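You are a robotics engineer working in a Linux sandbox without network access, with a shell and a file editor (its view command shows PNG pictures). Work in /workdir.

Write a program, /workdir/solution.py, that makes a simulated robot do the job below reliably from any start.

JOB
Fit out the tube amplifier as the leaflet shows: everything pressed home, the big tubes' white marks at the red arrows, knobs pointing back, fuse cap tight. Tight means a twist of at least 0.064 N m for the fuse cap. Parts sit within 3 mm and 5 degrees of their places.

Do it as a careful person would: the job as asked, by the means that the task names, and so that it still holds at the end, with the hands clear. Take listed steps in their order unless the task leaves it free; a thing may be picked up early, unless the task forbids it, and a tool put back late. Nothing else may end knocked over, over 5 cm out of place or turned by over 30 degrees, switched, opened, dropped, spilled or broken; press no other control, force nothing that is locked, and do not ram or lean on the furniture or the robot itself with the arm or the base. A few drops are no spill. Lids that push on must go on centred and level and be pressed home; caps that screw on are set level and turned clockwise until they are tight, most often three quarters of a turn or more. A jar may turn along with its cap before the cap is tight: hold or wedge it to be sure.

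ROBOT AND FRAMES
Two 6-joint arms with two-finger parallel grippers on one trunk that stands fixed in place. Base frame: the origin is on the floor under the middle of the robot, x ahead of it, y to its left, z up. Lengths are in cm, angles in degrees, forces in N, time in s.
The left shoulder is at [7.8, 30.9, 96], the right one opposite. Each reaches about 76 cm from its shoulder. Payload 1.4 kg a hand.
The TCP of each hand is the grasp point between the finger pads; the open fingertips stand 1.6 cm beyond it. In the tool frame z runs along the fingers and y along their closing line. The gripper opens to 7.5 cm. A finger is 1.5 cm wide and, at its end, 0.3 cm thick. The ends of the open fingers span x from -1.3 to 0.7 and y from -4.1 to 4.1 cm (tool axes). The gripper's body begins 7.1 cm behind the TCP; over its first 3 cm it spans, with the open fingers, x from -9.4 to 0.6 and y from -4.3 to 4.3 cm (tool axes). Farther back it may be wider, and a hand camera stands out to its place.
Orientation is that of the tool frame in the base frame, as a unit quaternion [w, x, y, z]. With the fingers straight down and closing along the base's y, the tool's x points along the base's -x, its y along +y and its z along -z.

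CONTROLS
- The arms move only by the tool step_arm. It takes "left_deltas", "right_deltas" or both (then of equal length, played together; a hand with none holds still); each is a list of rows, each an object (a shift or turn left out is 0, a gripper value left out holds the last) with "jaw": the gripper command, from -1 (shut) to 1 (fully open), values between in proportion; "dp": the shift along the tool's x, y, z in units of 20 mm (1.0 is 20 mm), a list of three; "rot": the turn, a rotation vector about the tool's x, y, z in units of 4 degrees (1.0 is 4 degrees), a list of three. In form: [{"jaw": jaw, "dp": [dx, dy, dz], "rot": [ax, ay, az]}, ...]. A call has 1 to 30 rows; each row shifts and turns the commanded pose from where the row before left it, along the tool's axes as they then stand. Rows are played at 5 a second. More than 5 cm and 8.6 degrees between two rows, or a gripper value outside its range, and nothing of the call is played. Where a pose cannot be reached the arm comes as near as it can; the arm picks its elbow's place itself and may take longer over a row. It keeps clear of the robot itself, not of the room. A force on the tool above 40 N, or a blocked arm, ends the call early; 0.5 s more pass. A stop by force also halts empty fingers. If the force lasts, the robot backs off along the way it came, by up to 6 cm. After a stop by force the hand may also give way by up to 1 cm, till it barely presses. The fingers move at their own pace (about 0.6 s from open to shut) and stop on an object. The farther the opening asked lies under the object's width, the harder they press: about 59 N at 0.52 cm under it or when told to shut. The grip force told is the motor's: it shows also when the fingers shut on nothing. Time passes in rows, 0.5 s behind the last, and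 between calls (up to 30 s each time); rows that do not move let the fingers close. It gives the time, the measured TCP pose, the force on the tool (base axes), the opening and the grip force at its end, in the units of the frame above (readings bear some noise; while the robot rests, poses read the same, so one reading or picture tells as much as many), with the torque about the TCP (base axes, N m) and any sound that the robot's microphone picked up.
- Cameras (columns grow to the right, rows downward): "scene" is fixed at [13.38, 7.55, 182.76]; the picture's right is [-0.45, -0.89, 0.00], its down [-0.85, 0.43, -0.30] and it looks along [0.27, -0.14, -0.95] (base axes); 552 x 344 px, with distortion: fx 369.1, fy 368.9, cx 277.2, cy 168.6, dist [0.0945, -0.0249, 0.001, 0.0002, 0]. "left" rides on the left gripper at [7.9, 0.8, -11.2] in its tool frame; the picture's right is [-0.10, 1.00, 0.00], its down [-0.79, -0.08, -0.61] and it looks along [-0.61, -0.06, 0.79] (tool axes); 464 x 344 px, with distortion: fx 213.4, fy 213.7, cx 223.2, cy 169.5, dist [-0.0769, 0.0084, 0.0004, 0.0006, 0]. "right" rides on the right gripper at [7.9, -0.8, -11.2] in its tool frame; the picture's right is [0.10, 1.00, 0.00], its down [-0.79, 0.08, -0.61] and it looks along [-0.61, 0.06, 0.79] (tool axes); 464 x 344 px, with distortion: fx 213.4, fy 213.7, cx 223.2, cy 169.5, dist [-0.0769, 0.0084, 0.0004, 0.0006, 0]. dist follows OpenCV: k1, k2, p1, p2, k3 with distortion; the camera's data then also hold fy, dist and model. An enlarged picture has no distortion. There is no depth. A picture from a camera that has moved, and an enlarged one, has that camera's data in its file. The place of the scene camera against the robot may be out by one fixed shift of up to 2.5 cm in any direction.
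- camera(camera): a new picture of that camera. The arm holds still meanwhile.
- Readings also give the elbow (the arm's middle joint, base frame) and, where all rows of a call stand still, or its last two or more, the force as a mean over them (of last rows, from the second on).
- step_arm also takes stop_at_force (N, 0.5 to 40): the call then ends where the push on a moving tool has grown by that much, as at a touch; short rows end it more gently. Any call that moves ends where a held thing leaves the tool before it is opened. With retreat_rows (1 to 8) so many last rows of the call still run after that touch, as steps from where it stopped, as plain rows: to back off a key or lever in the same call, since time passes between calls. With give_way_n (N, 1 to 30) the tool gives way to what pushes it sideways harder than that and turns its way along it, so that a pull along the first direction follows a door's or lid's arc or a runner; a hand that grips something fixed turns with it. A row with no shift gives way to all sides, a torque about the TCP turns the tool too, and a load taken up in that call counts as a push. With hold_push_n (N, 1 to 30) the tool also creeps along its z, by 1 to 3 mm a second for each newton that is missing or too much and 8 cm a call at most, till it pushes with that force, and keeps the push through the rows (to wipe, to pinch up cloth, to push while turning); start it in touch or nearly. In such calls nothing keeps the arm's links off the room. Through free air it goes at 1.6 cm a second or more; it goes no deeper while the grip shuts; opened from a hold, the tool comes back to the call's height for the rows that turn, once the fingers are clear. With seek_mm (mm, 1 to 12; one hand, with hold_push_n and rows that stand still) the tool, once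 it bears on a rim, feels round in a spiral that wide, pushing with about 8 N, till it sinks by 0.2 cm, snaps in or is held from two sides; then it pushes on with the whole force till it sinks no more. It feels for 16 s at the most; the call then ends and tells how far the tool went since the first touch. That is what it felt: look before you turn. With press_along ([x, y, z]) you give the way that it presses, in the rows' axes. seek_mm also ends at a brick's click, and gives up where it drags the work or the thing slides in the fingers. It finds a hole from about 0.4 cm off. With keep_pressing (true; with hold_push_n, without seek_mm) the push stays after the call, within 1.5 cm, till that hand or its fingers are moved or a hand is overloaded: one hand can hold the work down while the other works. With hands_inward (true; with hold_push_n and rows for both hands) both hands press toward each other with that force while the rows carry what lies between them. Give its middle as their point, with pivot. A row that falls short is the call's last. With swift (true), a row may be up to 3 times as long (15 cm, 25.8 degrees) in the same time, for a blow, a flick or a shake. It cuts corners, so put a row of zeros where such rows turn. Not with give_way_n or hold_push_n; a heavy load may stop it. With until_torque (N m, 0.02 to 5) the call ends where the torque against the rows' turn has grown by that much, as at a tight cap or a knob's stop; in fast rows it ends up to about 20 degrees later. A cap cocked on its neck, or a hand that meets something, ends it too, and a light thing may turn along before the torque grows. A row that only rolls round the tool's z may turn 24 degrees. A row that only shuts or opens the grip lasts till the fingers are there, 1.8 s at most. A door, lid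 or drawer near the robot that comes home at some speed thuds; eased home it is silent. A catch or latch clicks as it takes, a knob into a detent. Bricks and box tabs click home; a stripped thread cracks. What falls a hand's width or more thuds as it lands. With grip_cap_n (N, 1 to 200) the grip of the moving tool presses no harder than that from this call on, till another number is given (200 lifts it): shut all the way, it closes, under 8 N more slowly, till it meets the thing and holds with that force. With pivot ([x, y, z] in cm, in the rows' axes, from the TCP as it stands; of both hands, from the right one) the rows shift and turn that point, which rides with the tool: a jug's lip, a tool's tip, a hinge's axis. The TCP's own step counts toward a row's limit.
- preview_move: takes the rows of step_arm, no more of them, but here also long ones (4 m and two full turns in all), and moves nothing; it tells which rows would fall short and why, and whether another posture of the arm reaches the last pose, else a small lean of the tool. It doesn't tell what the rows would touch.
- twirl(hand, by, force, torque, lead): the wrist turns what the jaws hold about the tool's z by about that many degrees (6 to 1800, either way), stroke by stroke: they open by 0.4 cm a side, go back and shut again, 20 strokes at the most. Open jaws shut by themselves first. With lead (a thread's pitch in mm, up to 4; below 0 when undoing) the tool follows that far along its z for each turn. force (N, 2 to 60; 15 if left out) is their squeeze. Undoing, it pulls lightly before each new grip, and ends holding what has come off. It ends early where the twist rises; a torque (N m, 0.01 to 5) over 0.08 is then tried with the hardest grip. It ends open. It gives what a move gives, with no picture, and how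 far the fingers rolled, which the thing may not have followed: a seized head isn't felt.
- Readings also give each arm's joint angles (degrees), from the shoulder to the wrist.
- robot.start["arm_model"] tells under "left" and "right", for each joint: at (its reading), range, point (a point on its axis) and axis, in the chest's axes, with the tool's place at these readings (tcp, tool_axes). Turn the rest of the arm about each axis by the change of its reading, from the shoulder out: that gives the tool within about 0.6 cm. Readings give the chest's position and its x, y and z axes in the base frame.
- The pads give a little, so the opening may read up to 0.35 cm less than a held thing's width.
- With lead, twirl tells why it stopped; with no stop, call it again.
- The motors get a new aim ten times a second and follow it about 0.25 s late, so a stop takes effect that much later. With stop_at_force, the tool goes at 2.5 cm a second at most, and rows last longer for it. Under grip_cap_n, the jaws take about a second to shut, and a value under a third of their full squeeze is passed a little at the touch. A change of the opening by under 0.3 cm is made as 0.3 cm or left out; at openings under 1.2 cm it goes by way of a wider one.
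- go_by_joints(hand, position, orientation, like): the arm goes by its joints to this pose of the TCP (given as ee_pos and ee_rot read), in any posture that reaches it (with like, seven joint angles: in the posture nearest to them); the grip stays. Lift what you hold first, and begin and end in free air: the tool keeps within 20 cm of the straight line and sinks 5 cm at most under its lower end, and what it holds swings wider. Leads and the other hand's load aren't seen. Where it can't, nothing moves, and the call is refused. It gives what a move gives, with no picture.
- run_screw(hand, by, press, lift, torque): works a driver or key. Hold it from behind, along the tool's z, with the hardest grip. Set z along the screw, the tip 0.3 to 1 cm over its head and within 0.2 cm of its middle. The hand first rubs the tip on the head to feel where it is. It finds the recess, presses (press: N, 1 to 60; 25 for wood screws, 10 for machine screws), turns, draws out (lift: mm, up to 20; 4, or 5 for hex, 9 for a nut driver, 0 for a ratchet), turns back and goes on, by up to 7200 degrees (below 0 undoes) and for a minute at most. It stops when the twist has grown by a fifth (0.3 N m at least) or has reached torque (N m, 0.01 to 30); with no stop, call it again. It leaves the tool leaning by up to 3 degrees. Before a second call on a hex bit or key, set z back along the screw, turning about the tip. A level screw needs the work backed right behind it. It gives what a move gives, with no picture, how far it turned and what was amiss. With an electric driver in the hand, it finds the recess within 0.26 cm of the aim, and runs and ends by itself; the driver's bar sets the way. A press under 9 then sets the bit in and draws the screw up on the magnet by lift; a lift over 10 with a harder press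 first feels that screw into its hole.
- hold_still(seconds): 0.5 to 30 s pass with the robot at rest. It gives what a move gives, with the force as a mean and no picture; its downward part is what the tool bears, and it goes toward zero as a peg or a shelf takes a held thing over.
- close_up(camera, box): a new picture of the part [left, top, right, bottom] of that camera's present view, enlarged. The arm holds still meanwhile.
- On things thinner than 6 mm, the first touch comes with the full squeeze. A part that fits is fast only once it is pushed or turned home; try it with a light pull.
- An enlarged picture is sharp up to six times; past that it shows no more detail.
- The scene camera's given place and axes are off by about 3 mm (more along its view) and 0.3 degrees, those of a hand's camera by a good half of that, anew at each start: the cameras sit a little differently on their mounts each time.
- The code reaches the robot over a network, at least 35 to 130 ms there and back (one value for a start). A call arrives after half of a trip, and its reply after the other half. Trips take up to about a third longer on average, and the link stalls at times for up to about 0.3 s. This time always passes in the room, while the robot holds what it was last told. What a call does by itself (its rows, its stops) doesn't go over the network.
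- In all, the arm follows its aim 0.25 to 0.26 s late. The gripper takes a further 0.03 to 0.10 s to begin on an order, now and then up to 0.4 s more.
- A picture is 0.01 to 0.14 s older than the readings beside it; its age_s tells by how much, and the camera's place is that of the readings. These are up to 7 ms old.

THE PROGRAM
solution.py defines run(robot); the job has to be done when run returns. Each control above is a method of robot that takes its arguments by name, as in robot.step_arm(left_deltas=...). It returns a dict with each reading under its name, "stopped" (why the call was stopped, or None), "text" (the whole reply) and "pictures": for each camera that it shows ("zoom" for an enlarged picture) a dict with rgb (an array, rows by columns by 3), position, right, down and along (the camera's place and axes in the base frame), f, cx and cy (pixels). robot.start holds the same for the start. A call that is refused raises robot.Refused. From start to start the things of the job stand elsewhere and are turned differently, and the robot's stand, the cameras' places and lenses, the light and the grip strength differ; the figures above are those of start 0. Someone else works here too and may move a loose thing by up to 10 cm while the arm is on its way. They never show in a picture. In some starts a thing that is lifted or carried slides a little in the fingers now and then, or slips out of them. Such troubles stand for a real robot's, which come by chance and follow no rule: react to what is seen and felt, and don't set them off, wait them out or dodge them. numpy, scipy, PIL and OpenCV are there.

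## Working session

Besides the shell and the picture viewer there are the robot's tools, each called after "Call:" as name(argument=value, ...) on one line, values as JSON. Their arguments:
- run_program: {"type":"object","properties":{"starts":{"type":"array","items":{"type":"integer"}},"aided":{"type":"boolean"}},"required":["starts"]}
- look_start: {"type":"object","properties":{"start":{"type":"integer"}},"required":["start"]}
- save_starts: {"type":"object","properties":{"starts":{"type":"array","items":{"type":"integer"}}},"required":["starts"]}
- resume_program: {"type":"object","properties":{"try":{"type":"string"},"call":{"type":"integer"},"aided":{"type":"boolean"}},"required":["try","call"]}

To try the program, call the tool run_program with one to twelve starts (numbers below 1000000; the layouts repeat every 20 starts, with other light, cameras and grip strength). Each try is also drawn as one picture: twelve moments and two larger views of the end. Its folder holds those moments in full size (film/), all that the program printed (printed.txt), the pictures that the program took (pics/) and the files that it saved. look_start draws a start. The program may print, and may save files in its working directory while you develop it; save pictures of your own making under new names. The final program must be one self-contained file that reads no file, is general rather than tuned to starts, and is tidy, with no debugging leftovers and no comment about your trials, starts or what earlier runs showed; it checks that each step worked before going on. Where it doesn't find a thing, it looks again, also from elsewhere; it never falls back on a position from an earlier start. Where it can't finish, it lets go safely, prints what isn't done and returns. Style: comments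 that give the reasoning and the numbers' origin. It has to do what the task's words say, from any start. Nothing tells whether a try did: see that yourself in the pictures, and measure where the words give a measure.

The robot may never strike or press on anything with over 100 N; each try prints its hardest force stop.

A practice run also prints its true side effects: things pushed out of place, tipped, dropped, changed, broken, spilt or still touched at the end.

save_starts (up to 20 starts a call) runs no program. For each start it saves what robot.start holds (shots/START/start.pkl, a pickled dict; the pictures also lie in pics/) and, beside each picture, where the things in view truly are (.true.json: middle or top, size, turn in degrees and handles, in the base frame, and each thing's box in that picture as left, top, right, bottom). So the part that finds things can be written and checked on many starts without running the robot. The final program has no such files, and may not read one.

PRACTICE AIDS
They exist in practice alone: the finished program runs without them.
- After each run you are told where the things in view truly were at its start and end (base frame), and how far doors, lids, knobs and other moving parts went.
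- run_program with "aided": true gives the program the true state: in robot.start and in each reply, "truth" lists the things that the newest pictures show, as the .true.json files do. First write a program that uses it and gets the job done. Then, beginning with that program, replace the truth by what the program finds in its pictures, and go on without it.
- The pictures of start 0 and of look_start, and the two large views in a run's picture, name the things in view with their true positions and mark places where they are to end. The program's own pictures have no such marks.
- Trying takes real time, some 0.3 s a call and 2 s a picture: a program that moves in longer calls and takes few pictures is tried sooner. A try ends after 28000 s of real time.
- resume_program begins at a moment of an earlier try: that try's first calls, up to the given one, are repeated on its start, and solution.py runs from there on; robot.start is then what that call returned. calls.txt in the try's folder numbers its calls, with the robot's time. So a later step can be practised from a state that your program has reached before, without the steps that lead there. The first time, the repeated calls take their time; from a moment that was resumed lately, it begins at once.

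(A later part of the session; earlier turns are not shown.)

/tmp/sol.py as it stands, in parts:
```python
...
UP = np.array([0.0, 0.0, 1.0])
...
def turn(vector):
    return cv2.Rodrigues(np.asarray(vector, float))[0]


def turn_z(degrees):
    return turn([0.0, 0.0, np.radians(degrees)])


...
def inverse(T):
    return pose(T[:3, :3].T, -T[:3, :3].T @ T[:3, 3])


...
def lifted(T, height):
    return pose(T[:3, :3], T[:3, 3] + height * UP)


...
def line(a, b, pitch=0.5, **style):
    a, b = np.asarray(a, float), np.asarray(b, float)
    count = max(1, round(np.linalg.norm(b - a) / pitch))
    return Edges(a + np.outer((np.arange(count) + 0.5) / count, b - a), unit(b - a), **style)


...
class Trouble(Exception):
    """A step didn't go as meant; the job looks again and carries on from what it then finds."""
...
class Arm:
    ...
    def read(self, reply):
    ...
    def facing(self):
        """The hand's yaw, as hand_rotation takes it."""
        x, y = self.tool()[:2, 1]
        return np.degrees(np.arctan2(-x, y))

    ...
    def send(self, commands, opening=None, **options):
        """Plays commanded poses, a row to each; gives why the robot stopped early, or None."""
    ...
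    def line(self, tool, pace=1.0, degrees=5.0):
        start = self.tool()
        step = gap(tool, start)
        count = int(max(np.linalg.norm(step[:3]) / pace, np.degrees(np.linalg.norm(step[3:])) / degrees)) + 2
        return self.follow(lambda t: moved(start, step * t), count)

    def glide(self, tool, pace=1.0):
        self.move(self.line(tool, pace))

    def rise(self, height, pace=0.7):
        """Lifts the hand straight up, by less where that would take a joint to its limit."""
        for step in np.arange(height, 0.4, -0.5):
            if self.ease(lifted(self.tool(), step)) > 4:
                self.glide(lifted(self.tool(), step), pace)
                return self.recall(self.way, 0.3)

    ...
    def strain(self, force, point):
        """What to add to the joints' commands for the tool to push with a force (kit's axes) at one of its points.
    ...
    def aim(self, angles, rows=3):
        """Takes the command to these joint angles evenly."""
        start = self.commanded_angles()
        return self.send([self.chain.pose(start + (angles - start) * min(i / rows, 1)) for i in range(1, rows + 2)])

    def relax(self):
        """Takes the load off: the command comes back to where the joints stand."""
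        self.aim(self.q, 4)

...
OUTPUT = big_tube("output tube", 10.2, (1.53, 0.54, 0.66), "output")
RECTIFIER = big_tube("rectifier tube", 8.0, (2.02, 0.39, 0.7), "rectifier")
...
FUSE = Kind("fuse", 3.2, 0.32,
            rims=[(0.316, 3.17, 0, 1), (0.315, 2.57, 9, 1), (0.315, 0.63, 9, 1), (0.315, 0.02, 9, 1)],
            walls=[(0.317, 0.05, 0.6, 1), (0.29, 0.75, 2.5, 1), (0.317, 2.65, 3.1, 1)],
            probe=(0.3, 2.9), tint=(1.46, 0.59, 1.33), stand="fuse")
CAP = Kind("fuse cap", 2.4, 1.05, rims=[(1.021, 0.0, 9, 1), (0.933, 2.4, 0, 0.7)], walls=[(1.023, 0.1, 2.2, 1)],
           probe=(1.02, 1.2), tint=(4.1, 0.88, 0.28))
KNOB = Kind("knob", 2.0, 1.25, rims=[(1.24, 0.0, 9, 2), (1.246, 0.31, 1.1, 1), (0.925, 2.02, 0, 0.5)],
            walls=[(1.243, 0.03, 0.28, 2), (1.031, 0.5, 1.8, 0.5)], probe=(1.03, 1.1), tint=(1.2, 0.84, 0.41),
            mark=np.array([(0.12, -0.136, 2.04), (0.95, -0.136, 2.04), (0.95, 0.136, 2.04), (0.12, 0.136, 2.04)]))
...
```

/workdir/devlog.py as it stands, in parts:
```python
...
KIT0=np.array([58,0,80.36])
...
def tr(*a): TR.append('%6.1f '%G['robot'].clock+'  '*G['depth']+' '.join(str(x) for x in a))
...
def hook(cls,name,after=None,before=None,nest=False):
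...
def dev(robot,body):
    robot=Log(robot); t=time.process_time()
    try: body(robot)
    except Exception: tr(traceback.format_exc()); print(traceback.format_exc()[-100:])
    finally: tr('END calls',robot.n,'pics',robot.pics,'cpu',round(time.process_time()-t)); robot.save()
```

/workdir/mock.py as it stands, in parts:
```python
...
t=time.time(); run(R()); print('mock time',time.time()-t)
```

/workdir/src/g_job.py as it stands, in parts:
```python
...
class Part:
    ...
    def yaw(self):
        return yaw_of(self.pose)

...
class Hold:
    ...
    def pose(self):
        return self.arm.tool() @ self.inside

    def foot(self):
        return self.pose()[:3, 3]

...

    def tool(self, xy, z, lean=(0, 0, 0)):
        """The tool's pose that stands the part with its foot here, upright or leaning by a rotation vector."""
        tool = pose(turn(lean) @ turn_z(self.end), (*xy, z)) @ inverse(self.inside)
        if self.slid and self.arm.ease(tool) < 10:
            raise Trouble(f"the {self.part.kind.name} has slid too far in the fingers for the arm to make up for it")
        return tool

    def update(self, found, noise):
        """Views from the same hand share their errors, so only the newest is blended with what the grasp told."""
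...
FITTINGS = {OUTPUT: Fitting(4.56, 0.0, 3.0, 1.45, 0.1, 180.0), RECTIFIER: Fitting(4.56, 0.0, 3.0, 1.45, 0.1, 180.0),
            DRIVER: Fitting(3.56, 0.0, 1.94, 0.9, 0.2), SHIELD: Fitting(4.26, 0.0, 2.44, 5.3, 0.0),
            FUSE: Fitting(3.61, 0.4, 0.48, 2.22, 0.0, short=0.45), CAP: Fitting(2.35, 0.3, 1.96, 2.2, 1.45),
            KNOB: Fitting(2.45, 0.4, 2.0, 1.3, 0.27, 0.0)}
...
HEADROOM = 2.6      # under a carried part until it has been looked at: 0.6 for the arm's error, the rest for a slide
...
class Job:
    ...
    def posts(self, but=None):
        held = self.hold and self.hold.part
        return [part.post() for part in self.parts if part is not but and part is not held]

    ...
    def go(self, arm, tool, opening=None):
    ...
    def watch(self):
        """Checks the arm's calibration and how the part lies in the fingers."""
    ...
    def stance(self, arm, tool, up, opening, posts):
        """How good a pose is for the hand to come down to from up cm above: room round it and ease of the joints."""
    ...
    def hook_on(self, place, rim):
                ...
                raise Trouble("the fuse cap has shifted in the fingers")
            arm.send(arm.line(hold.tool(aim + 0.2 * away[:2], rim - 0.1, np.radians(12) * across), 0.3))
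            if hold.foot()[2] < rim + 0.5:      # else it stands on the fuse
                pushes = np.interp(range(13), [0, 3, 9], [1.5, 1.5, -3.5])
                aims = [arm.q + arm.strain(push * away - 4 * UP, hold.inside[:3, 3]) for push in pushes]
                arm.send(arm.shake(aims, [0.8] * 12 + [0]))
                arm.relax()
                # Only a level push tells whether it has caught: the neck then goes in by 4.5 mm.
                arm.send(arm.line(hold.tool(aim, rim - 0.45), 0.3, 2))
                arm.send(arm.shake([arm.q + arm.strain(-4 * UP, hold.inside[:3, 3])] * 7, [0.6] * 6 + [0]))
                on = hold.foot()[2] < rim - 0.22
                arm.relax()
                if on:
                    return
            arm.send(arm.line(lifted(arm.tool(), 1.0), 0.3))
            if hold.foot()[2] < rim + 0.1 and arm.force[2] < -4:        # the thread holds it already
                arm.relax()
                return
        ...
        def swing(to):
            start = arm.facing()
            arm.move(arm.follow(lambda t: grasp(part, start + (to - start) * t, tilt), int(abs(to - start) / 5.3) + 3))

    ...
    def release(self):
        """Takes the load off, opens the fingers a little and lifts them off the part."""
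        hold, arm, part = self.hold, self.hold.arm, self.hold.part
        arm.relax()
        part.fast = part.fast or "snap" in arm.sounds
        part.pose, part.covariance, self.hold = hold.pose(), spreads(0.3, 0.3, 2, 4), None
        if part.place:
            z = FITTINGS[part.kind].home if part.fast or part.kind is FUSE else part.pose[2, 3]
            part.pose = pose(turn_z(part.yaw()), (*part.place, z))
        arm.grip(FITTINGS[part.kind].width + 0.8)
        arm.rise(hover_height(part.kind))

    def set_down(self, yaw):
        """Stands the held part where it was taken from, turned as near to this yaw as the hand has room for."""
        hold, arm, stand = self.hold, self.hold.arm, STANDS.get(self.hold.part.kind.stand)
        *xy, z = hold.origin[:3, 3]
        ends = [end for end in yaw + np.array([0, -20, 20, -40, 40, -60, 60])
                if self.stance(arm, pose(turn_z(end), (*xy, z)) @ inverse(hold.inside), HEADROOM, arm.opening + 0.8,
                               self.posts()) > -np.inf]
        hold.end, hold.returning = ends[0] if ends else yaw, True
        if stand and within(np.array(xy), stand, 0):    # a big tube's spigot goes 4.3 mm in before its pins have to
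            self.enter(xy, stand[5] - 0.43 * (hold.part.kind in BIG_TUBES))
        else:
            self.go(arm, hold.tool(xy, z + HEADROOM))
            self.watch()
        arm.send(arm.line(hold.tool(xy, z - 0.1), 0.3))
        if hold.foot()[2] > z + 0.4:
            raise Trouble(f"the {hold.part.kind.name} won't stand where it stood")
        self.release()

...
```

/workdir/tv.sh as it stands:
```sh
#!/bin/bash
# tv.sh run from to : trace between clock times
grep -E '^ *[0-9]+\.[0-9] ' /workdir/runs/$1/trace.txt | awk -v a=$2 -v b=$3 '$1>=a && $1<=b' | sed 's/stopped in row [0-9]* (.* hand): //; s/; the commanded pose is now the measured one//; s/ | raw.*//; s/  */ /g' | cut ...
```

```bash
cd /workdir && for s in 201 20 48; do echo == $s; T=$(grep -m1 "===== fuse cap" runs/038_start$s/trace.txt | awk '{print $1}'); W=130 ./tv.sh 038_start$s $T 520 | grep -v -E "look True|inspect (knob|shield|driver)|survey" | head -48; done
```

```text
== 201
 274.1 inspect fuse True sh 0.83/35 [0.6] - [-6.59 12.98 0.01] y-0.2 t1.0 err [-0.02 -0. -0.03] tyaw -91.0 tilt 0
 274.1 ===== fuse cap (-6.6, 13.0) call 248
 274.1 choose ('[ 2.06 23.88 -4.96] y0.1 t0.1', 'left', (-60, 35, np.float64(0.06358129581673583)))
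 280.1 inspect fuse cap True sh 0.74/47 [1.4] - [ 2.01 23.92 -4.95] y0.1 t0.2 err [ 0.01 -0.08 0.01] tyaw -90.0 tilt 0
 284.8 inspect fuse cap True sh 0.83/54 [1.4] - [ 2.03 23.93 -4.97] y0.1 t0.2 err [ 0.03 -0.07 -0.01] tyaw -90.0 tilt 0
 292.2 taken 1.95 inside [ 1.17 -0.11 2.05]
 302.2 watch sh 0.74/49 [1.7] - [-6.72 13.23 5.02] y-0.1 t0.4 err [-0.03 -0.07 -0.02] tyaw -90.0 tilt 0
 306.7 watch sh 0.78/51 [2.1] - [-6.84 13.49 3.36] y0.1 t0.5 err [-0.03 -0.01 0.02] tyaw -90.0 tilt 1
 314.3 aim [-0.06 -0.1 2.35] F [-0.7 0. -0.5]
 320.1 aim [0.07 0.11 2.31] F [ 0.8 -0.6 0.4]
 325.4 watch sh 0.79/52 [2.7] - [-6.68 13.25 3.74] y-0.1 t0.2 err [ 0.02 -0.05 0. ] tyaw -91.0 tilt 0
 332.9 aim [-0.02 0.02 1.93] F [-0.9 0.7 0.4]
 338.7 aim [ 0.07 -0.12 1.83] F [ 1. -0.5 0.5]
 338.7 RES -0.3 tries 2 [ 0.07 -0.12 1.83] (array([-0. , 0. , 2.94]), 0)
 347.5 watch sh 0.70/48 [3.2] - [-6.38 12.93 5.01] y0.1 t0.2 err [ 0.02 0.03 -0.03] tyaw -93.0 tilt 0
 352.1 watch sh 0.73/49 [3.2] - [-6.48 12.7 3.62] y0.2 t0.2 err [ 0.02 0. -0.02] tyaw -93.0 tilt 0
 359.6 aim [-0.02 0.02 2.06] F [-2.4 0. 0. ]
 365.6 aim [-0.02 -0.05 2.04] F [-1.2 1.7 1.8]
 365.6 RES 0.3 tries 1 [-0.02 -0.05 2.04] (array([-0.1 , 0.3 , 3.04]), 18)
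 374.3 watch sh 0.56/36 SLID [13.6, 0.8] - [-6.52 12.96 4.97] y1.3 t15.7 err [ 0.01 -0.06 -0.01] tyaw -108.0 tilt 19
 379.3 watch sh 0.70/43 SLID [7.7, 0.5] - [-6.81 13.2 3.24] y0.6 t7.2 err [-0.08 0.13 0.09] tyaw -107.0 tilt 3
 379.3 TROUBLE hook_on the fuse cap has shifted in the fingers
 379.3 RECOVER
 381.4 aim [-0.2 0.19 3.26] F [-0.5 0.7 0.2]
 383.0 ===== fuse cap (-6.6, 13.0) call 321
 383.0 TROUBLE set_down the fuse cap has slid too far in the fingers for the arm to make up for it
 383.0 RECOVER
 384.7 aim [0.16 0.05 5.26] F [ 0.4 -0.3 -0.7]
 386.3 ===== fuse cap (-6.6, 13.0) call 323
 386.3 TROUBLE set_down the fuse cap has slid too far in the fingers for the arm to make up for it
 386.3 RECOVER
 387.9 aim [ 0.37 -0.05 7.04] F [ 0.8 0.4 -0.3]
 389.6 ===== fuse cap (-6.6, 13.0) call 325
 389.6 TROUBLE set_down the fuse cap has slid too far in the fingers for the arm to make up for it
 389.6 RECOVER
 391.2 aim [ 0.36 -0.07 9.33] F [-0.9 -0.5 -0.7]
 392.8 ===== fuse cap (-6.6, 13.0) call 327
 392.8 TROUBLE set_down the fuse cap has slid too far in the fingers for the arm to make up for it
 392.8 RECOVER
 394.4 aim [ 0.49 -0.12 11.35] F [-0.2 -0.6 -1.1]
 396.0 ===== fuse cap (-6.6, 13.0) call 329
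 396.0 TROUBLE set_down the fuse cap has slid too far in the fingers for the arm to make up for it
 396.0 RECOVER
 397.8 aim [ 0.56 -0.17 13.01] F [-0.1 0.3 -0.3]
 399.4 TROUBLE set_down the fuse cap has slid too far in the fingers for the arm to make up for it
 399.4 RECOVER
 401.1 aim [ 0.58 -0.18 14.47] F [-2.6 0.2 -2.1]
 402.7 RESYNC [-0.16 -0.45 -0.03 2.46 0.2 0.14]
== 20
 261.0 inspect fuse True sh 0.82/33 [0.2] - [-6.6 13.02 -0.02] y0.0 t0.4 err [-0.01 0.02 -0.06] tyaw -91.0 tilt 0
 261.0 ===== fuse cap (-6.6, 13.0) call 247
 261.0 choose ('[ 1.98 24.01 -4.91] y-0.0 t0.1', 'left', (-20, 35, np.float64(-0.004696105670754139)))
 266.8 inspect fuse cap True sh 0.90/57 [0.5] - [ 1.97 24.02 -4.91] y-0.0 t0.1 err [-0.03 0.01 0.05] tyaw -90.0 tilt 0
 271.6 inspect fuse cap True sh 0.93/59 [0.8] - [ 1.97 24.02 -4.93] y-0.0 t0.1 err [-0.04 0.02 0.03] tyaw -90.0 tilt 0
 276.0 taken 1.97 inside [ 1.04 -0.01 2.04]
 285.7 watch sh 0.69/46 [1.3] - [-6.7 13.08 5.07] y-0.2 t1.3 err [ 0. 0.01 -0.07] tyaw -90.0 tilt 1
 290.2 watch sh 0.80/53 [1.2] - [-6.87 13.09 3.55] y0.0 t0.3 err [-0.07 0.08 0.01] tyaw -90.0 tilt 0
 297.7 aim [-0.18 -0.03 2.38] F [-0.8 0.3 0.2]
 303.5 aim [-0.05 0.05 2.26] F [ 0.8 -0.2 -1.2]
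 309.1 watch sh 0.74/50 [1.6] - [-6.9 13.18 3.69] y0.2 t0.5 err [-0. 0.09 -0.05] tyaw -90.0 tilt 1
 316.6 aim [-0.12 0.08 2. ] F [-0.1 0.1 -0.2]
 322.4 aim [-0.02 -0.04 1.84] F [ 1.3 0.1 -2.2]
 322.4 RES -0.3 tries 2 [-0.02 -0.04 1.84] (array([-0. , 0. , 2.94]), 0)
 328.9 watch sh 0.71/47 [1.5] - [-6.35 12.94 4.9 ] y-0.1 t0.2 err [-0.04 0.04 -0.04] tyaw -91.0 tilt 0
 333.5 watch sh 0.80/53 [1.5] - [-6.57 13.05 3.44] y-0.0 t0.5 err [0.03 0.04 0. ] tyaw -91.0 tilt 0
 341.0 aim [-0.22 0.06 1.92] F [-0.5 -0.4 -0.6]
 347.0 aim [-0.1 -0.04 1.76] F [-1.7 0.2 -1.3]
 347.0 RES 0.3 tries 1 [-0.1 -0.04 1.76] (array([-0. , 0. , 2.94]), 0)
 353.8 watch sh 0.75/50 [2.3] - [-6.31 12.97 5.08] y-0.1 t1.4 err [-0.04 0.08 -0.06] tyaw -93.0 tilt 2
 358.4 watch sh 0.81/53 [2.4] - [-6.87 13.05 3.28] y-0.4 t0.9 err [-0.06 0.03 -0.06] tyaw -94.0 tilt 0
 365.8 aim [-0.13 0.03 1.98] F [-0.4 0.9 0.1]
 371.8 aim [-0.05 -0.04 1.79] F [-0.5 -0.3 -0.3]
 371.8 RES 0 tries 1 [-0.05 -0.04 1.79] (array([-0. , 0. , 2.94]), 0)
 378.5 watch sh 0.70/47 [2.3] - [-6.71 13.03 4.9 ] y0.2 t0.2 err [-0. 0.03 -0.04] tyaw -93.0 tilt 0
 383.1 watch sh 0.81/53 [2.5] - [-7.17 13.22 3.36] y-0.1 t0.5 err [0.03 0.01 0.02] tyaw -94.0 tilt 0
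 390.6 aim [-0.08 0.04 2.01] F [ 2.9 -1.2 0.7]
 396.4 aim [-0.04 -0.01 1.81] F [ 0.6 0.9 -0.3]
 396.4 RES -0.4 tries 1 [-0.04 -0.01 1.81] (array([-0. , 0. , 2.94]), 0)
 403.1 watch sh 0.72/48 [1.9] - [-6.37 12.9 5.02] y-0.1 t0.6 err [ 0.04 0.09 -0.02] tyaw -94.0 tilt 0
 407.7 watch sh 0.68/46 [1.9] - [-6.28 12.92 3.62] y0.1 t0.5 err [ 0.01 0.01 -0.02] tyaw -94.0 tilt 0
 415.2 aim [-0.07 0.06 2.07] F [ 1.7 -0.2 0.3]
 421.2 aim [-0.04 0.07 1.77] F [ 1.1 -0.2 -1.2]
 421.2 RES 0.2 tries 1 [-0.04 0.07 1.77] (array([-0. , 0. , 2.94]), 0)
 427.9 watch sh 0.71/47 [2.3] - [-6.27 12.86 5.13] y0.1 t1.0 err [ 0.01 0.08 -0.01] tyaw -93.0 tilt 1
 432.4 watch sh 0.83/54 [2.7] - [-6.74 13.1 3.36] y-0.1 t0.6 err [-0.03 0.09 0.02] tyaw -93.0 tilt 0
 439.8 aim [-0.11 0.03 2.08] F [0.7 0. 0.4]
 445.7 aim [-0.02 0.05 1.73] F [ 0.2 -1.1 -0.1]
 445.7 RES 0 tries 1 [-0.02 0.05 1.73] (array([-0. , 0. , 2.94]), 0)
 452.6 watch sh 0.77/51 [2.6] - [-6.81 13.06 4.95] y-0.1 t0.5 err [-0.01 0.07 0.01] tyaw -93.0 tilt 0
 457.2 watch sh 0.81/53 [2.8] - [-6.89 13.18 3.6 ] y0.0 t0.5 err [ 0.01 0.07 -0.04] tyaw -93.0 tilt 0
 464.7 aim [-0.19 0.09 2.4 ] F [ 1.6 -1.5 1.1]
 470.5 aim [-0.15 0.08 2.22] F [ 0.2 -0.8 0.2]
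 476.1 watch sh 0.81/53 [2.9] - [-7.01 13.14 3.66] y-0.2 t0.2 err [-0.01 0.04 -0.08] tyaw -94.0 tilt 0
 483.6 aim [-0.15 0.06 1.91] F [-1.5 0. -0.3]
 489.4 aim [-0.06 0.02 1.74] F [ 0.8 -1. -0.6]
 489.4 RES -0.3 tries 2 [-0.06 0.02 1.74] (array([-0. , 0. , 2.94]), 0)
 496.4 watch sh 0.75/49 [2.9] - [-6.2 12.84 4.87] y-0.1 t0.4 err [-0. 0.05 -0.07] tyaw -94.0 tilt 0
== 48
 242.7 inspect fuse True sh 0.88/35 [0.5] - [-6.54 13. 0.01] y-0.0 t0.8 err [-0.05 0.02 -0.03] tyaw -98.0 tilt 0
 242.7 ===== fuse cap (-6.6, 13.0) call 235
 242.7 choose ('[ 2.02 23.99 -4.94] y0.0 t0.1', 'left', (-50, 35, np.float64(0.03408534845895682)))
 248.6 inspect fuse cap False sh 0.05/3 [] - [ 2.02 23.99 -4.94] y0.0 t0.1 err [-5.18 -6.31 0.02] tyaw -92.0 tilt 0
 248.6 TROUBLE take a part isn't where it was
 248.6 RECOVER
 253.3 ===== fuse cap (-6.6, 13.0) call 242
 258.9 inspect fuse cap True sh 0.97/63 [0.6] - [ 7.26 30.43 -4.97] y0.0 t0.2 err [ 0.06 0.13 -0.01] tyaw -92.0 tilt 0
 258.9 choose ('[ 7.26 30.43 -4.97] y0.0 t0.2', 'left', (-40, 50, np.float64(0.0015729962147421738)))
 264.9 inspect fuse cap True sh 0.91/59 [2.6] - [ 7.13 30.37 -4.93] y0.0 t0.2 err [-0.07 0.07 0.03] tyaw -92.0 tilt 0
 269.4 inspect fuse cap True sh 0.95/55 [2.4] - [ 7.1 30.32 -4.94] y0.0 t0.1 err [-0.1 0.02 0.02] tyaw -92.0 tilt 0
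 273.8 taken 1.99 inside [ 1.7 -0.1 1.71]
 283.2 watch sh 0.82/54 [0.9] - [-6.79 13.38 4.84] y-0.3 t0.4 err [ 0.01 0.08 -0. ] tyaw -92.0 tilt 0
 287.9 watch sh 0.82/54 [1.1] - [-6.92 13.14 3.65] y0.0 t0.3 err [-0.02 0.04 0.01] tyaw -92.0 tilt 0
 295.4 aim [-0.21 0.18 1.91] F [-0.3 0.2 0.5]
 301.4 aim [-0.04 0.06 1.81] F [-1.4 -0.4 -0.9]
 301.4 RES -0.3 tries 1 [-0.04 0.06 1.81] (array([-0. , 0. , 2.94]), 0)
 309.7 watch sh 0.86/56 [1.0] - [-6.12 12.84 4.83] y-0.2 t0.1 err [-0.02 0.14 -0.01] tyaw -91.0 tilt 0
 314.2 watch sh 0.82/55 [1.4] - [-6.33 12.86 3.7 ] y0.0 t0.2 err [-0.04 0.06 -0.04] tyaw -90.0 tilt 0
 322.7 watch sh 0.81/54 [1.2] - [-6.34 12.89 3.89] y-0.0 t0.4 err [-0.05 0.09 -0.05] tyaw -90.0 tilt 0
 331.3 watch sh 0.73/49 [1.4] - [-6.26 12.65 3.67] y0.1 t0.2 err [-0.06 0.05 0.03] tyaw -90.0 tilt 0
 340.0 watch sh 0.82/55 [1.4] - [-6.43 12.93 3.68] y-0.1 t0.3 err [-0.04 0.13 -0.06] tyaw -90.0 tilt 0
 347.4 aim [-0.06 0.06 2.11] F [0.1 0.2 0.2]
 353.5 aim [ 0.12 -0.13 1.77] F [-0.6 -0.2 0.2]
 353.5 RES 0.3 tries 4 [ 0.12 -0.13 1.77] (array([-0. , 0. , 2.94]), 0)
 362.3 watch sh 0.85/56 [2.8] - [-6.71 13.03 4.68] y0.0 t0.4 err [ 0.08 -0.07 -0.06] tyaw -91.0 tilt 0
 366.6 watch sh 0.86/57 [2.6] - [-6.51 13.12 3.63] y-0.0 t0.1 err [ 0.09 -0.08 -0.01] tyaw -91.0 tilt 0
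 374.0 aim [-0.13 0.14 1.83] F [-0.7 0.5 -0.2]
 380.0 aim [ 0.09 -0. 1.76] F [ 0. -0.4 -0.7]
 380.0 RES 0 tries 1 [ 0.09 -0. 1.76] (array([-0. , 0. , 2.94]), 0)
 388.4 watch sh 0.82/54 [2.9] - [-6.87 13.22 5.12] y-0.1 t0.1 err [ 0.13 0.02 -0.02] tyaw -91.0 tilt 0
 392.9 watch sh 0.84/56 [2.7] - [-6.84 13.23 3.66] y-0.2 t0.3 err [ 0.06 -0.07 -0.08] tyaw -91.0 tilt 1
 400.4 aim [0.01 0.14 2.32] F [ 0.6 0.3 -0.5]
 406.2 aim [-0.04 0.07 2.2 ] F [ 0.4 -0.3 -0.6]
 411.7 watch sh 0.90/59 [2.7] - [-6.78 13.21 3.71] y-0.2 t0.4 err [ 0.11 -0.09 -0.03] tyaw -91.0 tilt 1
 419.2 aim [-0.05 0.15 2.34] F [-0.2 0.6 -0.5]
 424.9 aim [0.02 0.08 2.2 ] F [0.2 0.1 0. ]
 430.5 watch sh 0.86/57 [2.7] - [-6.69 13.11 3.87] y-0.0 t0.4 err [ 0.1 -0.09 -0.07] tyaw -91.0 tilt 1
 438.2 aim [-0.12 0.13 1.81] F [-1.2 -0.3 0.8]
 444.4 aim [ 0.08 -0.02 1.74] F [ 0. -0.5 -0.4]
 444.4 RES -0.4 tries 3 [ 0.08 -0.02 1.74] (array([-0. , 0. , 2.94]), 0)
 452.8 watch sh 0.86/56 [2.9] - [-6.45 13.01 4.82] y-0.0 t0.4 err [ 0.06 0.01 -0.03] tyaw -92.0 tilt 0
 457.3 watch sh 0.93/61 [2.6] - [-6.34 12.94 3.63] y-0.0 t0.0 err [ 0.16 -0.06 -0.01] tyaw -92.0 tilt 0
 464.8 aim [ 0.16 -0.02 2.08] F [-1.1 1.2 0.9]
 470.8 aim [ 0.4 -0.28 2.23] F [-0.8 0.4 0.8]
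 476.3 watch sh 0.91/60 [2.6] - [-6.39 12.85 3.58] y-0.1 t0.3 err [ 0.1 -0.06 -0.06] tyaw -92.0 tilt 0
 483.8 aim [-0.1 0.09 1.9 ] F [0.4 0.8 0.1]
 489.7 aim [ 0.06 -0.02 1.75] F [-1.7 0.6 -0.5]
```

```bash
cd /workdir; W=150 ./tv.sh 038_start48 489 600 | grep -v -E "look True|inspect (knob|shield|driver)|survey" | head -40
```

```text
 489.7 aim [ 0.06 -0.02 1.75] F [-1.7 0.6 -0.5]
 489.7 RES 0.2 tries 2 [ 0.06 -0.02 1.75] (array([-0. , 0. , 2.94]), 0)
 498.3 watch sh 0.79/52 [3.3] - [-6.66 13.03 4.89] y0.2 t0.6 err [ 0.02 0.03 -0.05] tyaw -92.0 tilt 1
 502.8 watch sh 0.88/58 [3.1] - [-6.42 13.01 3.9 ] y-0.0 t0.2 err [ 0.07 0.01 -0.04] tyaw -92.0 tilt 1
 505.8 !! 423 the held thing left the tool None 
 505.8 TROUBLE hook_on the part has slipped out of the fingers
 505.8 RECOVER
 507.4 aim [ 0.58 -0.37 2.41] F [ 0.1 0. -0.2]
 509.0 ===== fuse cap (-6.6, 13.0) call 425
 554.9 choose None
 554.9 TROUBLE fit no fuse cap could be taken to its place
 554.9 RECOVER
 559.1 ===== fuse cap (-6.6, 13.0) call 503
```

```bash
cd /workdir && python3 - <<'E'
p='src/g_job.py'; s=open(p).read()
def rep(a,b):
    global s
    assert s.count(a)==1,a
    s=s.replace(a,b)
rep('''                arm.send(arm.line(hold.tool(aim, rim - 0.45), 0.3, 2))
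''','''                arm.send(arm.line(hold.tool(hold.foot()[:2], rim - 0.45), 0.3, 2))
''')
rep('''                if on:
                    return
''','''                if on:      # a cocked cap sinks nearly as far, but leans by 12 degrees or more
                    self.watch()
                    if hold.pose()[2, 2] > np.cos(np.radians(9)):
                        return
''')
rep('''    def tool(self, xy, z, lean=(0, 0, 0)):
        """The tool's pose that stands the part with its foot here, upright or leaning by a rotation vector."""
        tool = pose(turn(lean) @ turn_z(self.end), (*xy, z)) @ inverse(self.inside)
''','''    def to_stand(self):
        """The pose in the tool frame that is to be stood upright. A cap or knob that is put back rights itself,
        so the arm needn't make up for its swing."""
        squat = self.returning and self.part.kind in (CAP, KNOB)
        return pose((self.taken if squat else self.inside)[:3, :3], self.inside[:3, 3])

    def tool(self, xy, z, lean=(0, 0, 0)):
        """The tool's pose that stands the part with its foot here, upright or leaning by a rotation vector."""
        tool = pose(turn(lean) @ turn_z(self.end), (*xy, z)) @ inverse(self.to_stand())
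''')
rep('''        *xy, z = hold.origin[:3, 3]
        ends = [end for end in yaw + np.array([0, -20, 20, -40, 40, -60, 60])
                if self.stance(arm, pose(turn_z(end), (*xy, z)) @ inverse(hold.inside), HEADROOM, arm.opening + 0.8,
                               self.posts()) > -np.inf]
        hold.end, hold.returning = ends[0] if ends else yaw, True
''','''        *xy, z = hold.origin[:3, 3]
        hold.returning = True
        ends = [end for end in yaw + np.array([0, -20, 20, -40, 40, -60, 60])
                if self.stance(arm, pose(turn_z(end), (*xy, z)) @ inverse(hold.to_stand()), HEADROOM,
                               arm.opening + 0.8, self.posts()) > -np.inf]
        hold.end = ends[0] if ends else yaw
''')
rep("        if hold.foot()[2] > z + 0.4:\n","        if hold.foot()[2] > z + 0.5:\n")
rep('''        if part.place:
            z = FITTINGS[part.kind].home if part.fast or part.kind is FUSE else part.pose[2, 3]
            part.pose = pose(turn_z(part.yaw()), (*part.place, z))
''','''        if part.place:
            z = FITTINGS[part.kind].home if part.fast or part.kind is FUSE else part.pose[2, 3]
            part.pose = pose(turn_z(part.yaw()), (*part.place, z))
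        else:
            part.pose = pose(turn_z(part.yaw()), (*part.pose[:2, 3], hold.origin[2, 3]))
''')
open(p,'w').write(s)
E
cat > x11.py <<'E'
# tubes, fuse, then the cap with an injected bias, several goes; once a forced swing; then screwed on
_ho=Job.hook_on
def _tc(place):
    L=[t for t in G['robot'].last.get('truth') or [] if t['name']=='fuse cap']
    return L and (np.array(L[0]['centre'])-KIT0-[*place,0],L[0]['tilt'])
def _hook(self,place,rim):
    hold=self.hold; arm=hold.arm
    if not G.get('swung'):      # lean it against the chassis top so that it swings, as after a jam
        G['swung']=1; spot=(-7.5,8.6); self.go(arm,hold.tool(spot,3.5)); self.watch()
        across=np.cross(UP,turn_z(arm.facing())[:,0])
        arm.send(arm.line(hold.tool(spot,-0.1,np.radians(-17)*across),0.3))
        arm.aim(arm.q+arm.strain(-10*UP,hold.inside[:3,3])); arm.relax(); arm.rise(3); self.watch(); tr('SWUNG',_tc(place))
        hold.returning=True; raise Trouble('forced')
    while True:
        B=G.setdefault('biases',[0.3,-0.3,0,0.3,0.15,-0.3,0.3]); bias=B.pop(0) if B else 0
        self.go(arm, hold.tool(place, 4.9)); away=turn_z(arm.facing())[:2,0]; G['nw']=0
        _ho(self,np.array(place)+bias*away,rim)
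        tr('RES',bias,'tries',G['nw']-2,hold.foot()-[*place,0],_tc(place))
        if not B: return
        arm.send(arm.line(lifted(arm.tool(), 1.0), 0.3))
        if hold.foot()[2] < rim + 0.1 and arm.force[2] < -4: arm.relax(); tr('thread'); return
        arm.glide(hold.tool(place,4.0),0.5)
Job.hook_on=_hook
hook(Job,'watch',before=lambda j:G.update(nw=G.get('nw',0)+1))
_fit=Job.fit
def _f(j,kind,place):
    if kind in (FUSE,CAP,OUTPUT,RECTIFIER): return _fit(j,kind,place)
Job.fit=_f
_run=run
def run(robot): dev(robot,_run)
E
./build.sh x11.py && OMP_NUM_THREADS=1 timeout 550 python3 mock.py | tail -3; grep -E "RES |SWUNG|TROUB" /tmp/mock/trace.txt
```

```text
All parts are home and the fuse cap is tight.
mock time 40.40139961242676
 228.5 SWUNG []
 228.5 TROUBLE fit forced
 284.8 RES 0.3 tries 1 [-0.2   0.08  1.22] []
 312.9 RES -0.3 tries 1 [-5.5   2.91 -0.11] []
 341.0 RES 0 tries 1 [-0.15  0.07  1.28] []
 367.7 RES 0.3 tries 1 [-0.23  0.09  1.23] []
 395.8 RES 0.15 tries 1 [-5.6   2.48 -0.19] []
 426.9 RES -0.3 tries 1 [-5.68  2.91 -0.22] []
 455.6 RES 0.3 tries 1 [-0.2   0.09  1.22] []
```

Call:
run_program(starts=[201,48,24,36], aided=true)

```text
start 201: the program ran to its end; ended at 905 s after 638 calls; force stops 0; side effects: none; picture: runs/039_start201/film.png
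truly, at the start (base frame, cm): rectifier tube middle [53.0, 30.0, 79.6], turned -55.0 degrees; output tube middle [45.5, 22.5, 80.7], turned -140.0 degrees; output tube middle [45.5, 30.0, 80.7], turned -70.0 degrees; driver tube middle [59.5, -21.5, 78.6], turned -90.0 degrees; driver tube middle [59.5, -26.7, 78.6], turned -90.0 degrees; driver tube middle [59.5, -31.9, 78.6], turned -90.0 degrees; tube shield middle [52.0, -21.1, 78.4], turned -90.0 degrees; tube shield middle [52.0, -26.7, 78.4], turned -90.0 degrees; tube shield middle [52.0, -32.3, 78.4], turned -90.0 degrees; fuse cap middle [60.0, 24.0, 76.6], turned -90.0 degrees; pointer knob middle [43.7, -12.8, 76.4], turned -65.0 degrees; pointer knob middle [43.7, -18.6, 76.4], turned -130.0 degrees; pointer knob middle [43.7, -24.4, 76.4], turned -25.0 degrees; pointer knob middle [43.7, -30.2, 76.4], turned -105.0 degrees; amplifier kit board middle [55.0, 0.0, 75.7], turned -90.0 degrees; amplifier chassis middle [58.0, 0.0, 81.2], turned -90.0 degrees
truly, at the end (base frame, cm): rectifier tube middle [58.0, 13.0, 84.5], turned -89.0 degrees; output tube middle [58.0, 6.5, 85.6], turned -91.0 degrees; output tube middle [58.0, 0.0, 85.6], turned -90.0 degrees; driver tube middle [59.5, -21.5, 78.6], turned -90.0 degrees; driver tube middle [59.5, -26.7, 78.6], turned -90.0 degrees; driver tube middle [59.5, -31.9, 78.6], turned -90.0 degrees; tube shield middle [52.0, -21.1, 78.4], turned -90.0 degrees; tube shield middle [52.0, -26.7, 78.4], turned -90.0 degrees; tube shield middle [52.0, -32.3, 78.4], turned -90.0 degrees; fuse cap middle [51.4, 13.0, 83.0], turned -90.0 degrees; pointer knob middle [43.7, -12.8, 76.4], turned -65.0 degrees; pointer knob middle [43.7, -18.6, 76.4], turned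 -130.0 degrees; pointer knob middle [43.7, -24.4, 76.4], turned -25.0 degrees; pointer knob middle [43.7, -30.2, 76.4], turned -105.0 degrees
All parts are home and the fuse cap is tight.

start 48: the program ran to its end; ended at 868 s after 620 calls; force stops 0; side effects: none; picture: runs/039_start48/film.png
truly, at the start (base frame, cm): rectifier tube middle [53.0, 30.0, 79.6], turned -55.0 degrees; output tube middle [45.5, 22.5, 80.7], turned -140.0 degrees; output tube middle [45.5, 30.0, 80.7], turned -70.0 degrees; driver tube middle [59.5, -21.5, 78.6], turned -90.0 degrees; driver tube middle [59.5, -26.7, 78.6], turned -90.0 degrees; driver tube middle [59.5, -31.9, 78.6], turned -90.0 degrees; tube shield middle [52.0, -21.1, 78.4], turned -90.0 degrees; tube shield middle [52.0, -26.7, 78.4], turned -90.0 degrees; tube shield middle [52.0, -32.3, 78.4], turned -90.0 degrees; fuse cap middle [60.0, 24.0, 76.6], turned -90.0 degrees; pointer knob middle [43.7, -12.8, 76.4], turned -65.0 degrees; pointer knob middle [43.7, -18.6, 76.4], turned -130.0 degrees; pointer knob middle [43.7, -24.4, 76.4], turned -25.0 degrees; pointer knob middle [43.7, -30.2, 76.4], turned -105.0 degrees
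truly, at the end (base frame, cm): rectifier tube middle [58.0, 13.0, 84.5], turned -89.0 degrees; output tube middle [58.0, 6.5, 85.6], turned -91.0 degrees; output tube middle [58.0, 0.0, 85.6], turned -91.0 degrees; driver tube middle [59.5, -21.5, 78.6], turned -90.0 degrees; driver tube middle [59.5, -26.7, 78.6], turned -90.0 degrees; driver tube middle [59.5, -31.9, 78.6], turned -90.0 degrees; tube shield middle [52.0, -21.1, 78.4], turned -90.0 degrees; tube shield middle [52.0, -26.7, 78.4], turned -90.0 degrees; tube shield middle [52.0, -32.3, 78.4], turned -90.0 degrees; fuse cap middle [51.4, 13.0, 83.0], turned -90.0 degrees; pointer knob middle [43.7, -12.8, 76.4], turned -65.0 degrees; pointer knob middle [43.7, -18.6, 76.4], turned -130.0 degrees; pointer knob middle [43.7, -24.4, 76.4], turned -25.0 degrees; pointer knob middle [43.7, -30.2, 76.4], turned -105.0 degrees
All parts are home and the fuse cap is tight.

start 24: the program ran to its end; ended at 673 s after 564 calls; force stops 0; side effects: ta fuse cap is still touched; picture: runs/039_start24/film.png
truly, at the start (base frame, cm): rectifier tube middle [53.0, 30.0, 79.6], turned -55.0 degrees; output tube middle [45.5, 22.5, 80.7], turned -140.0 degrees; output tube middle [45.5, 30.0, 80.7], turned -70.0 degrees; driver tube middle [59.5, -21.5, 78.6], turned -90.0 degrees; driver tube middle [59.5, -26.7, 78.6], turned -90.0 degrees; driver tube middle [59.5, -31.9, 78.6], turned -90.0 degrees; tube shield middle [52.0, -21.1, 78.4], turned -90.0 degrees; tube shield middle [52.0, -26.7, 78.4], turned -90.0 degrees; tube shield middle [52.0, -32.3, 78.4], turned -90.0 degrees; fuse cap middle [60.0, 24.0, 76.6], turned -90.0 degrees; pointer knob middle [43.7, -12.8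, 76.4], turned -65.0 degrees; pointer knob middle [43.7, -18.6, 76.4], turned -130.0 degrees; pointer knob middle [43.7, -24.4, 76.4], turned -25.0 degrees; pointer knob middle [43.7, -30.2, 76.4], turned -105.0 degrees; amplifier kit board middle [55.0, 0.0, 75.7], turned -90.0 degrees; amplifier chassis middle [58.0, 0.0, 81.2], turned -90.0 degrees
truly, at the end (base frame, cm): cartridge fuse middle [51.4, 12.9, 82.0], turned -82.0 degrees; rectifier tube middle [58.0, 13.0, 84.5], turned -90.0 degrees; output tube middle [58.0, 6.5, 85.6], turned -90.0 degrees; output tube middle [58.0, 0.0, 85.6], turned -91.0 degrees; driver tube middle [59.5, -21.5, 78.6], turned -90.0 degrees; driver tube middle [59.5, -26.7, 78.6], turned -90.0 degrees; driver tube middle [59.5, -31.9, 78.6], turned -90.0 degrees; tube shield middle [52.0, -21.1, 78.4], turned -90.0 degrees; tube shield middle [52.0, -26.7, 78.4], turned -90.0 degrees; tube shield middle [52.0, -32.3, 78.4], turned -90.0 degrees; fuse cap middle [59.7, 23.8, 81.0], turned -84.0 degrees; pointer knob middle [43.7, -12.8, 76.4], turned -65.0 degrees; pointer knob middle [43.7, -18.6, 76.4], turned -130.0 degrees; pointer knob middle [43.7, -24.4, 76.4], turned -25.0 degrees; pointer knob middle [43.7, -30.2, 76.4], turned -105.0 degrees; amplifier chassis middle [58.0, 0.0, 81.2], turned -90.0 degrees
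Stopped: the fuse cap can't be made out in the fingers. Not fitted: fuse cap, knob, knob, knob, knob.
The hands are not clear: the fuse cap can't be made out in the fingers.

start 36: the program ran to its end; ended at 734 s after 536 calls; force stops 0; side effects: none; picture: runs/039_start36/film.png
truly, at the start (base frame, cm): rectifier tube middle [53.0, 30.0, 79.6], turned -55.0 degrees; output tube middle [45.5, 22.5, 80.7], turned -140.0 degrees; output tube middle [45.5, 30.0, 80.7], turned -70.0 degrees; driver tube middle [59.5, -21.5, 78.6], turned -90.0 degrees; driver tube middle [59.5, -26.7, 78.6], turned -90.0 degrees; driver tube middle [59.5, -31.9, 78.6], turned -90.0 degrees; tube shield middle [52.0, -21.1, 78.4], turned -90.0 degrees; tube shield middle [52.0, -26.7, 78.4], turned -90.0 degrees; tube shield middle [52.0, -32.3, 78.4], turned -90.0 degrees; fuse cap middle [60.0, 24.0, 76.6], turned -90.0 degrees; pointer knob middle [43.7, -12.8, 76.4], turned -65.0 degrees; pointer knob middle [43.7, -18.6, 76.4], turned -130.0 degrees; pointer knob middle [43.7, -24.4, 76.4], turned -25.0 degrees; pointer knob middle [43.7, -30.2, 76.4], turned -105.0 degrees
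truly, at the end (base frame, cm): rectifier tube middle [58.0, 13.0, 84.5], turned -89.0 degrees; output tube middle [58.0, 6.5, 85.6], turned -90.0 degrees; output tube middle [58.0, 0.0, 85.6], turned -91.0 degrees; driver tube middle [59.5, -21.5, 78.6], turned -90.0 degrees; driver tube middle [59.5, -26.7, 78.6], turned -90.0 degrees; driver tube middle [59.5, -31.9, 78.6], turned -90.0 degrees; tube shield middle [52.0, -21.1, 78.4], turned -90.0 degrees; tube shield middle [52.0, -26.7, 78.4], turned -90.0 degrees; tube shield middle [52.0, -32.3, 78.4], turned -90.0 degrees; fuse cap middle [51.4, 13.0, 83.0], turned -85.0 degrees; pointer knob middle [43.7, -12.8, 76.4], turned -65.0 degrees; pointer knob middle [43.7, -18.6, 76.4], turned -130.0 degrees; pointer knob middle [43.7, -24.4, 76.4], turned -25.0 degrees; pointer knob middle [43.7, -30.2, 76.4], turned -105.0 degrees
All parts are home and the fuse cap is tight.
```

```bash
cd /workdir && ls && cat build.sh && wc -l src/*.py && ls runs | tail -20
```

```text
__pycache__
build.sh
dev.py
devlog.py
dv.py
e1.py
e2.py
e3.py
e4.py
e5.py
e6.py
e7.py
exlib.py
kin.py
kv.py
ky.py
last.sh
ld.py
mock.py
mont.py
p.sh
pics
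pics.py
plot.py
runs
sh.py
shots
sl.py
solution.py
src
st.sh
start0
t1.py
t10.py
t11.py
t12.py
t13.py
t14.py
t15.py
t16.py
t17.py
t18.py
t19.py
t2.py
t20.py
t21.py
t22.py
t23.py
t24.py
t25.py
t26.py
t27.py
t28.py
t29.py
t3.py
t30.py
t31.py
t32.py
t33.py
t34.py
t35.py
t36.py
t37.py
t38.py
t39.py
t4.py
t40.py
t41.py
t42.py
t43.py
t44.py
t45.py
t46.py
t47.py
t48.py
t49.py
t5.py
t50.py
t51.py
t6.py
t7.py
t8.py
t9.py
tk.py
tv.sh
v
x1.py
x10.py
x11.py
x2.py
x3.py
x4.py
x5.py
x6.py
x7.py
x8.py
x9.py
#!/bin/bash
# build.sh exp.py : src + dev logger + experiment;  no argument: the final program
cd /workdir
cat src/[a-z]_*.py > solution.py
if [ -n "$1" ]; then cat devlog.py "$@" >> solution.py; fi
python3 -m py_compile solution.py
    80 src/a_geom.py
   225 src/b_edges.py
   174 src/c_kit.py
   455 src/d_arm.py
   202 src/e_parts.py
    71 src/f_plan.py
   751 src/g_job.py
  1958 total
035_start204
035_start205
035_start206
035_start207
035_start208
035_start209
036_start201
036_start209
037_start18
037_start20
037_start201
037_start48
038_start18
038_start20
038_start201
038_start48
039_start201
039_start24
039_start36
039_start48
```

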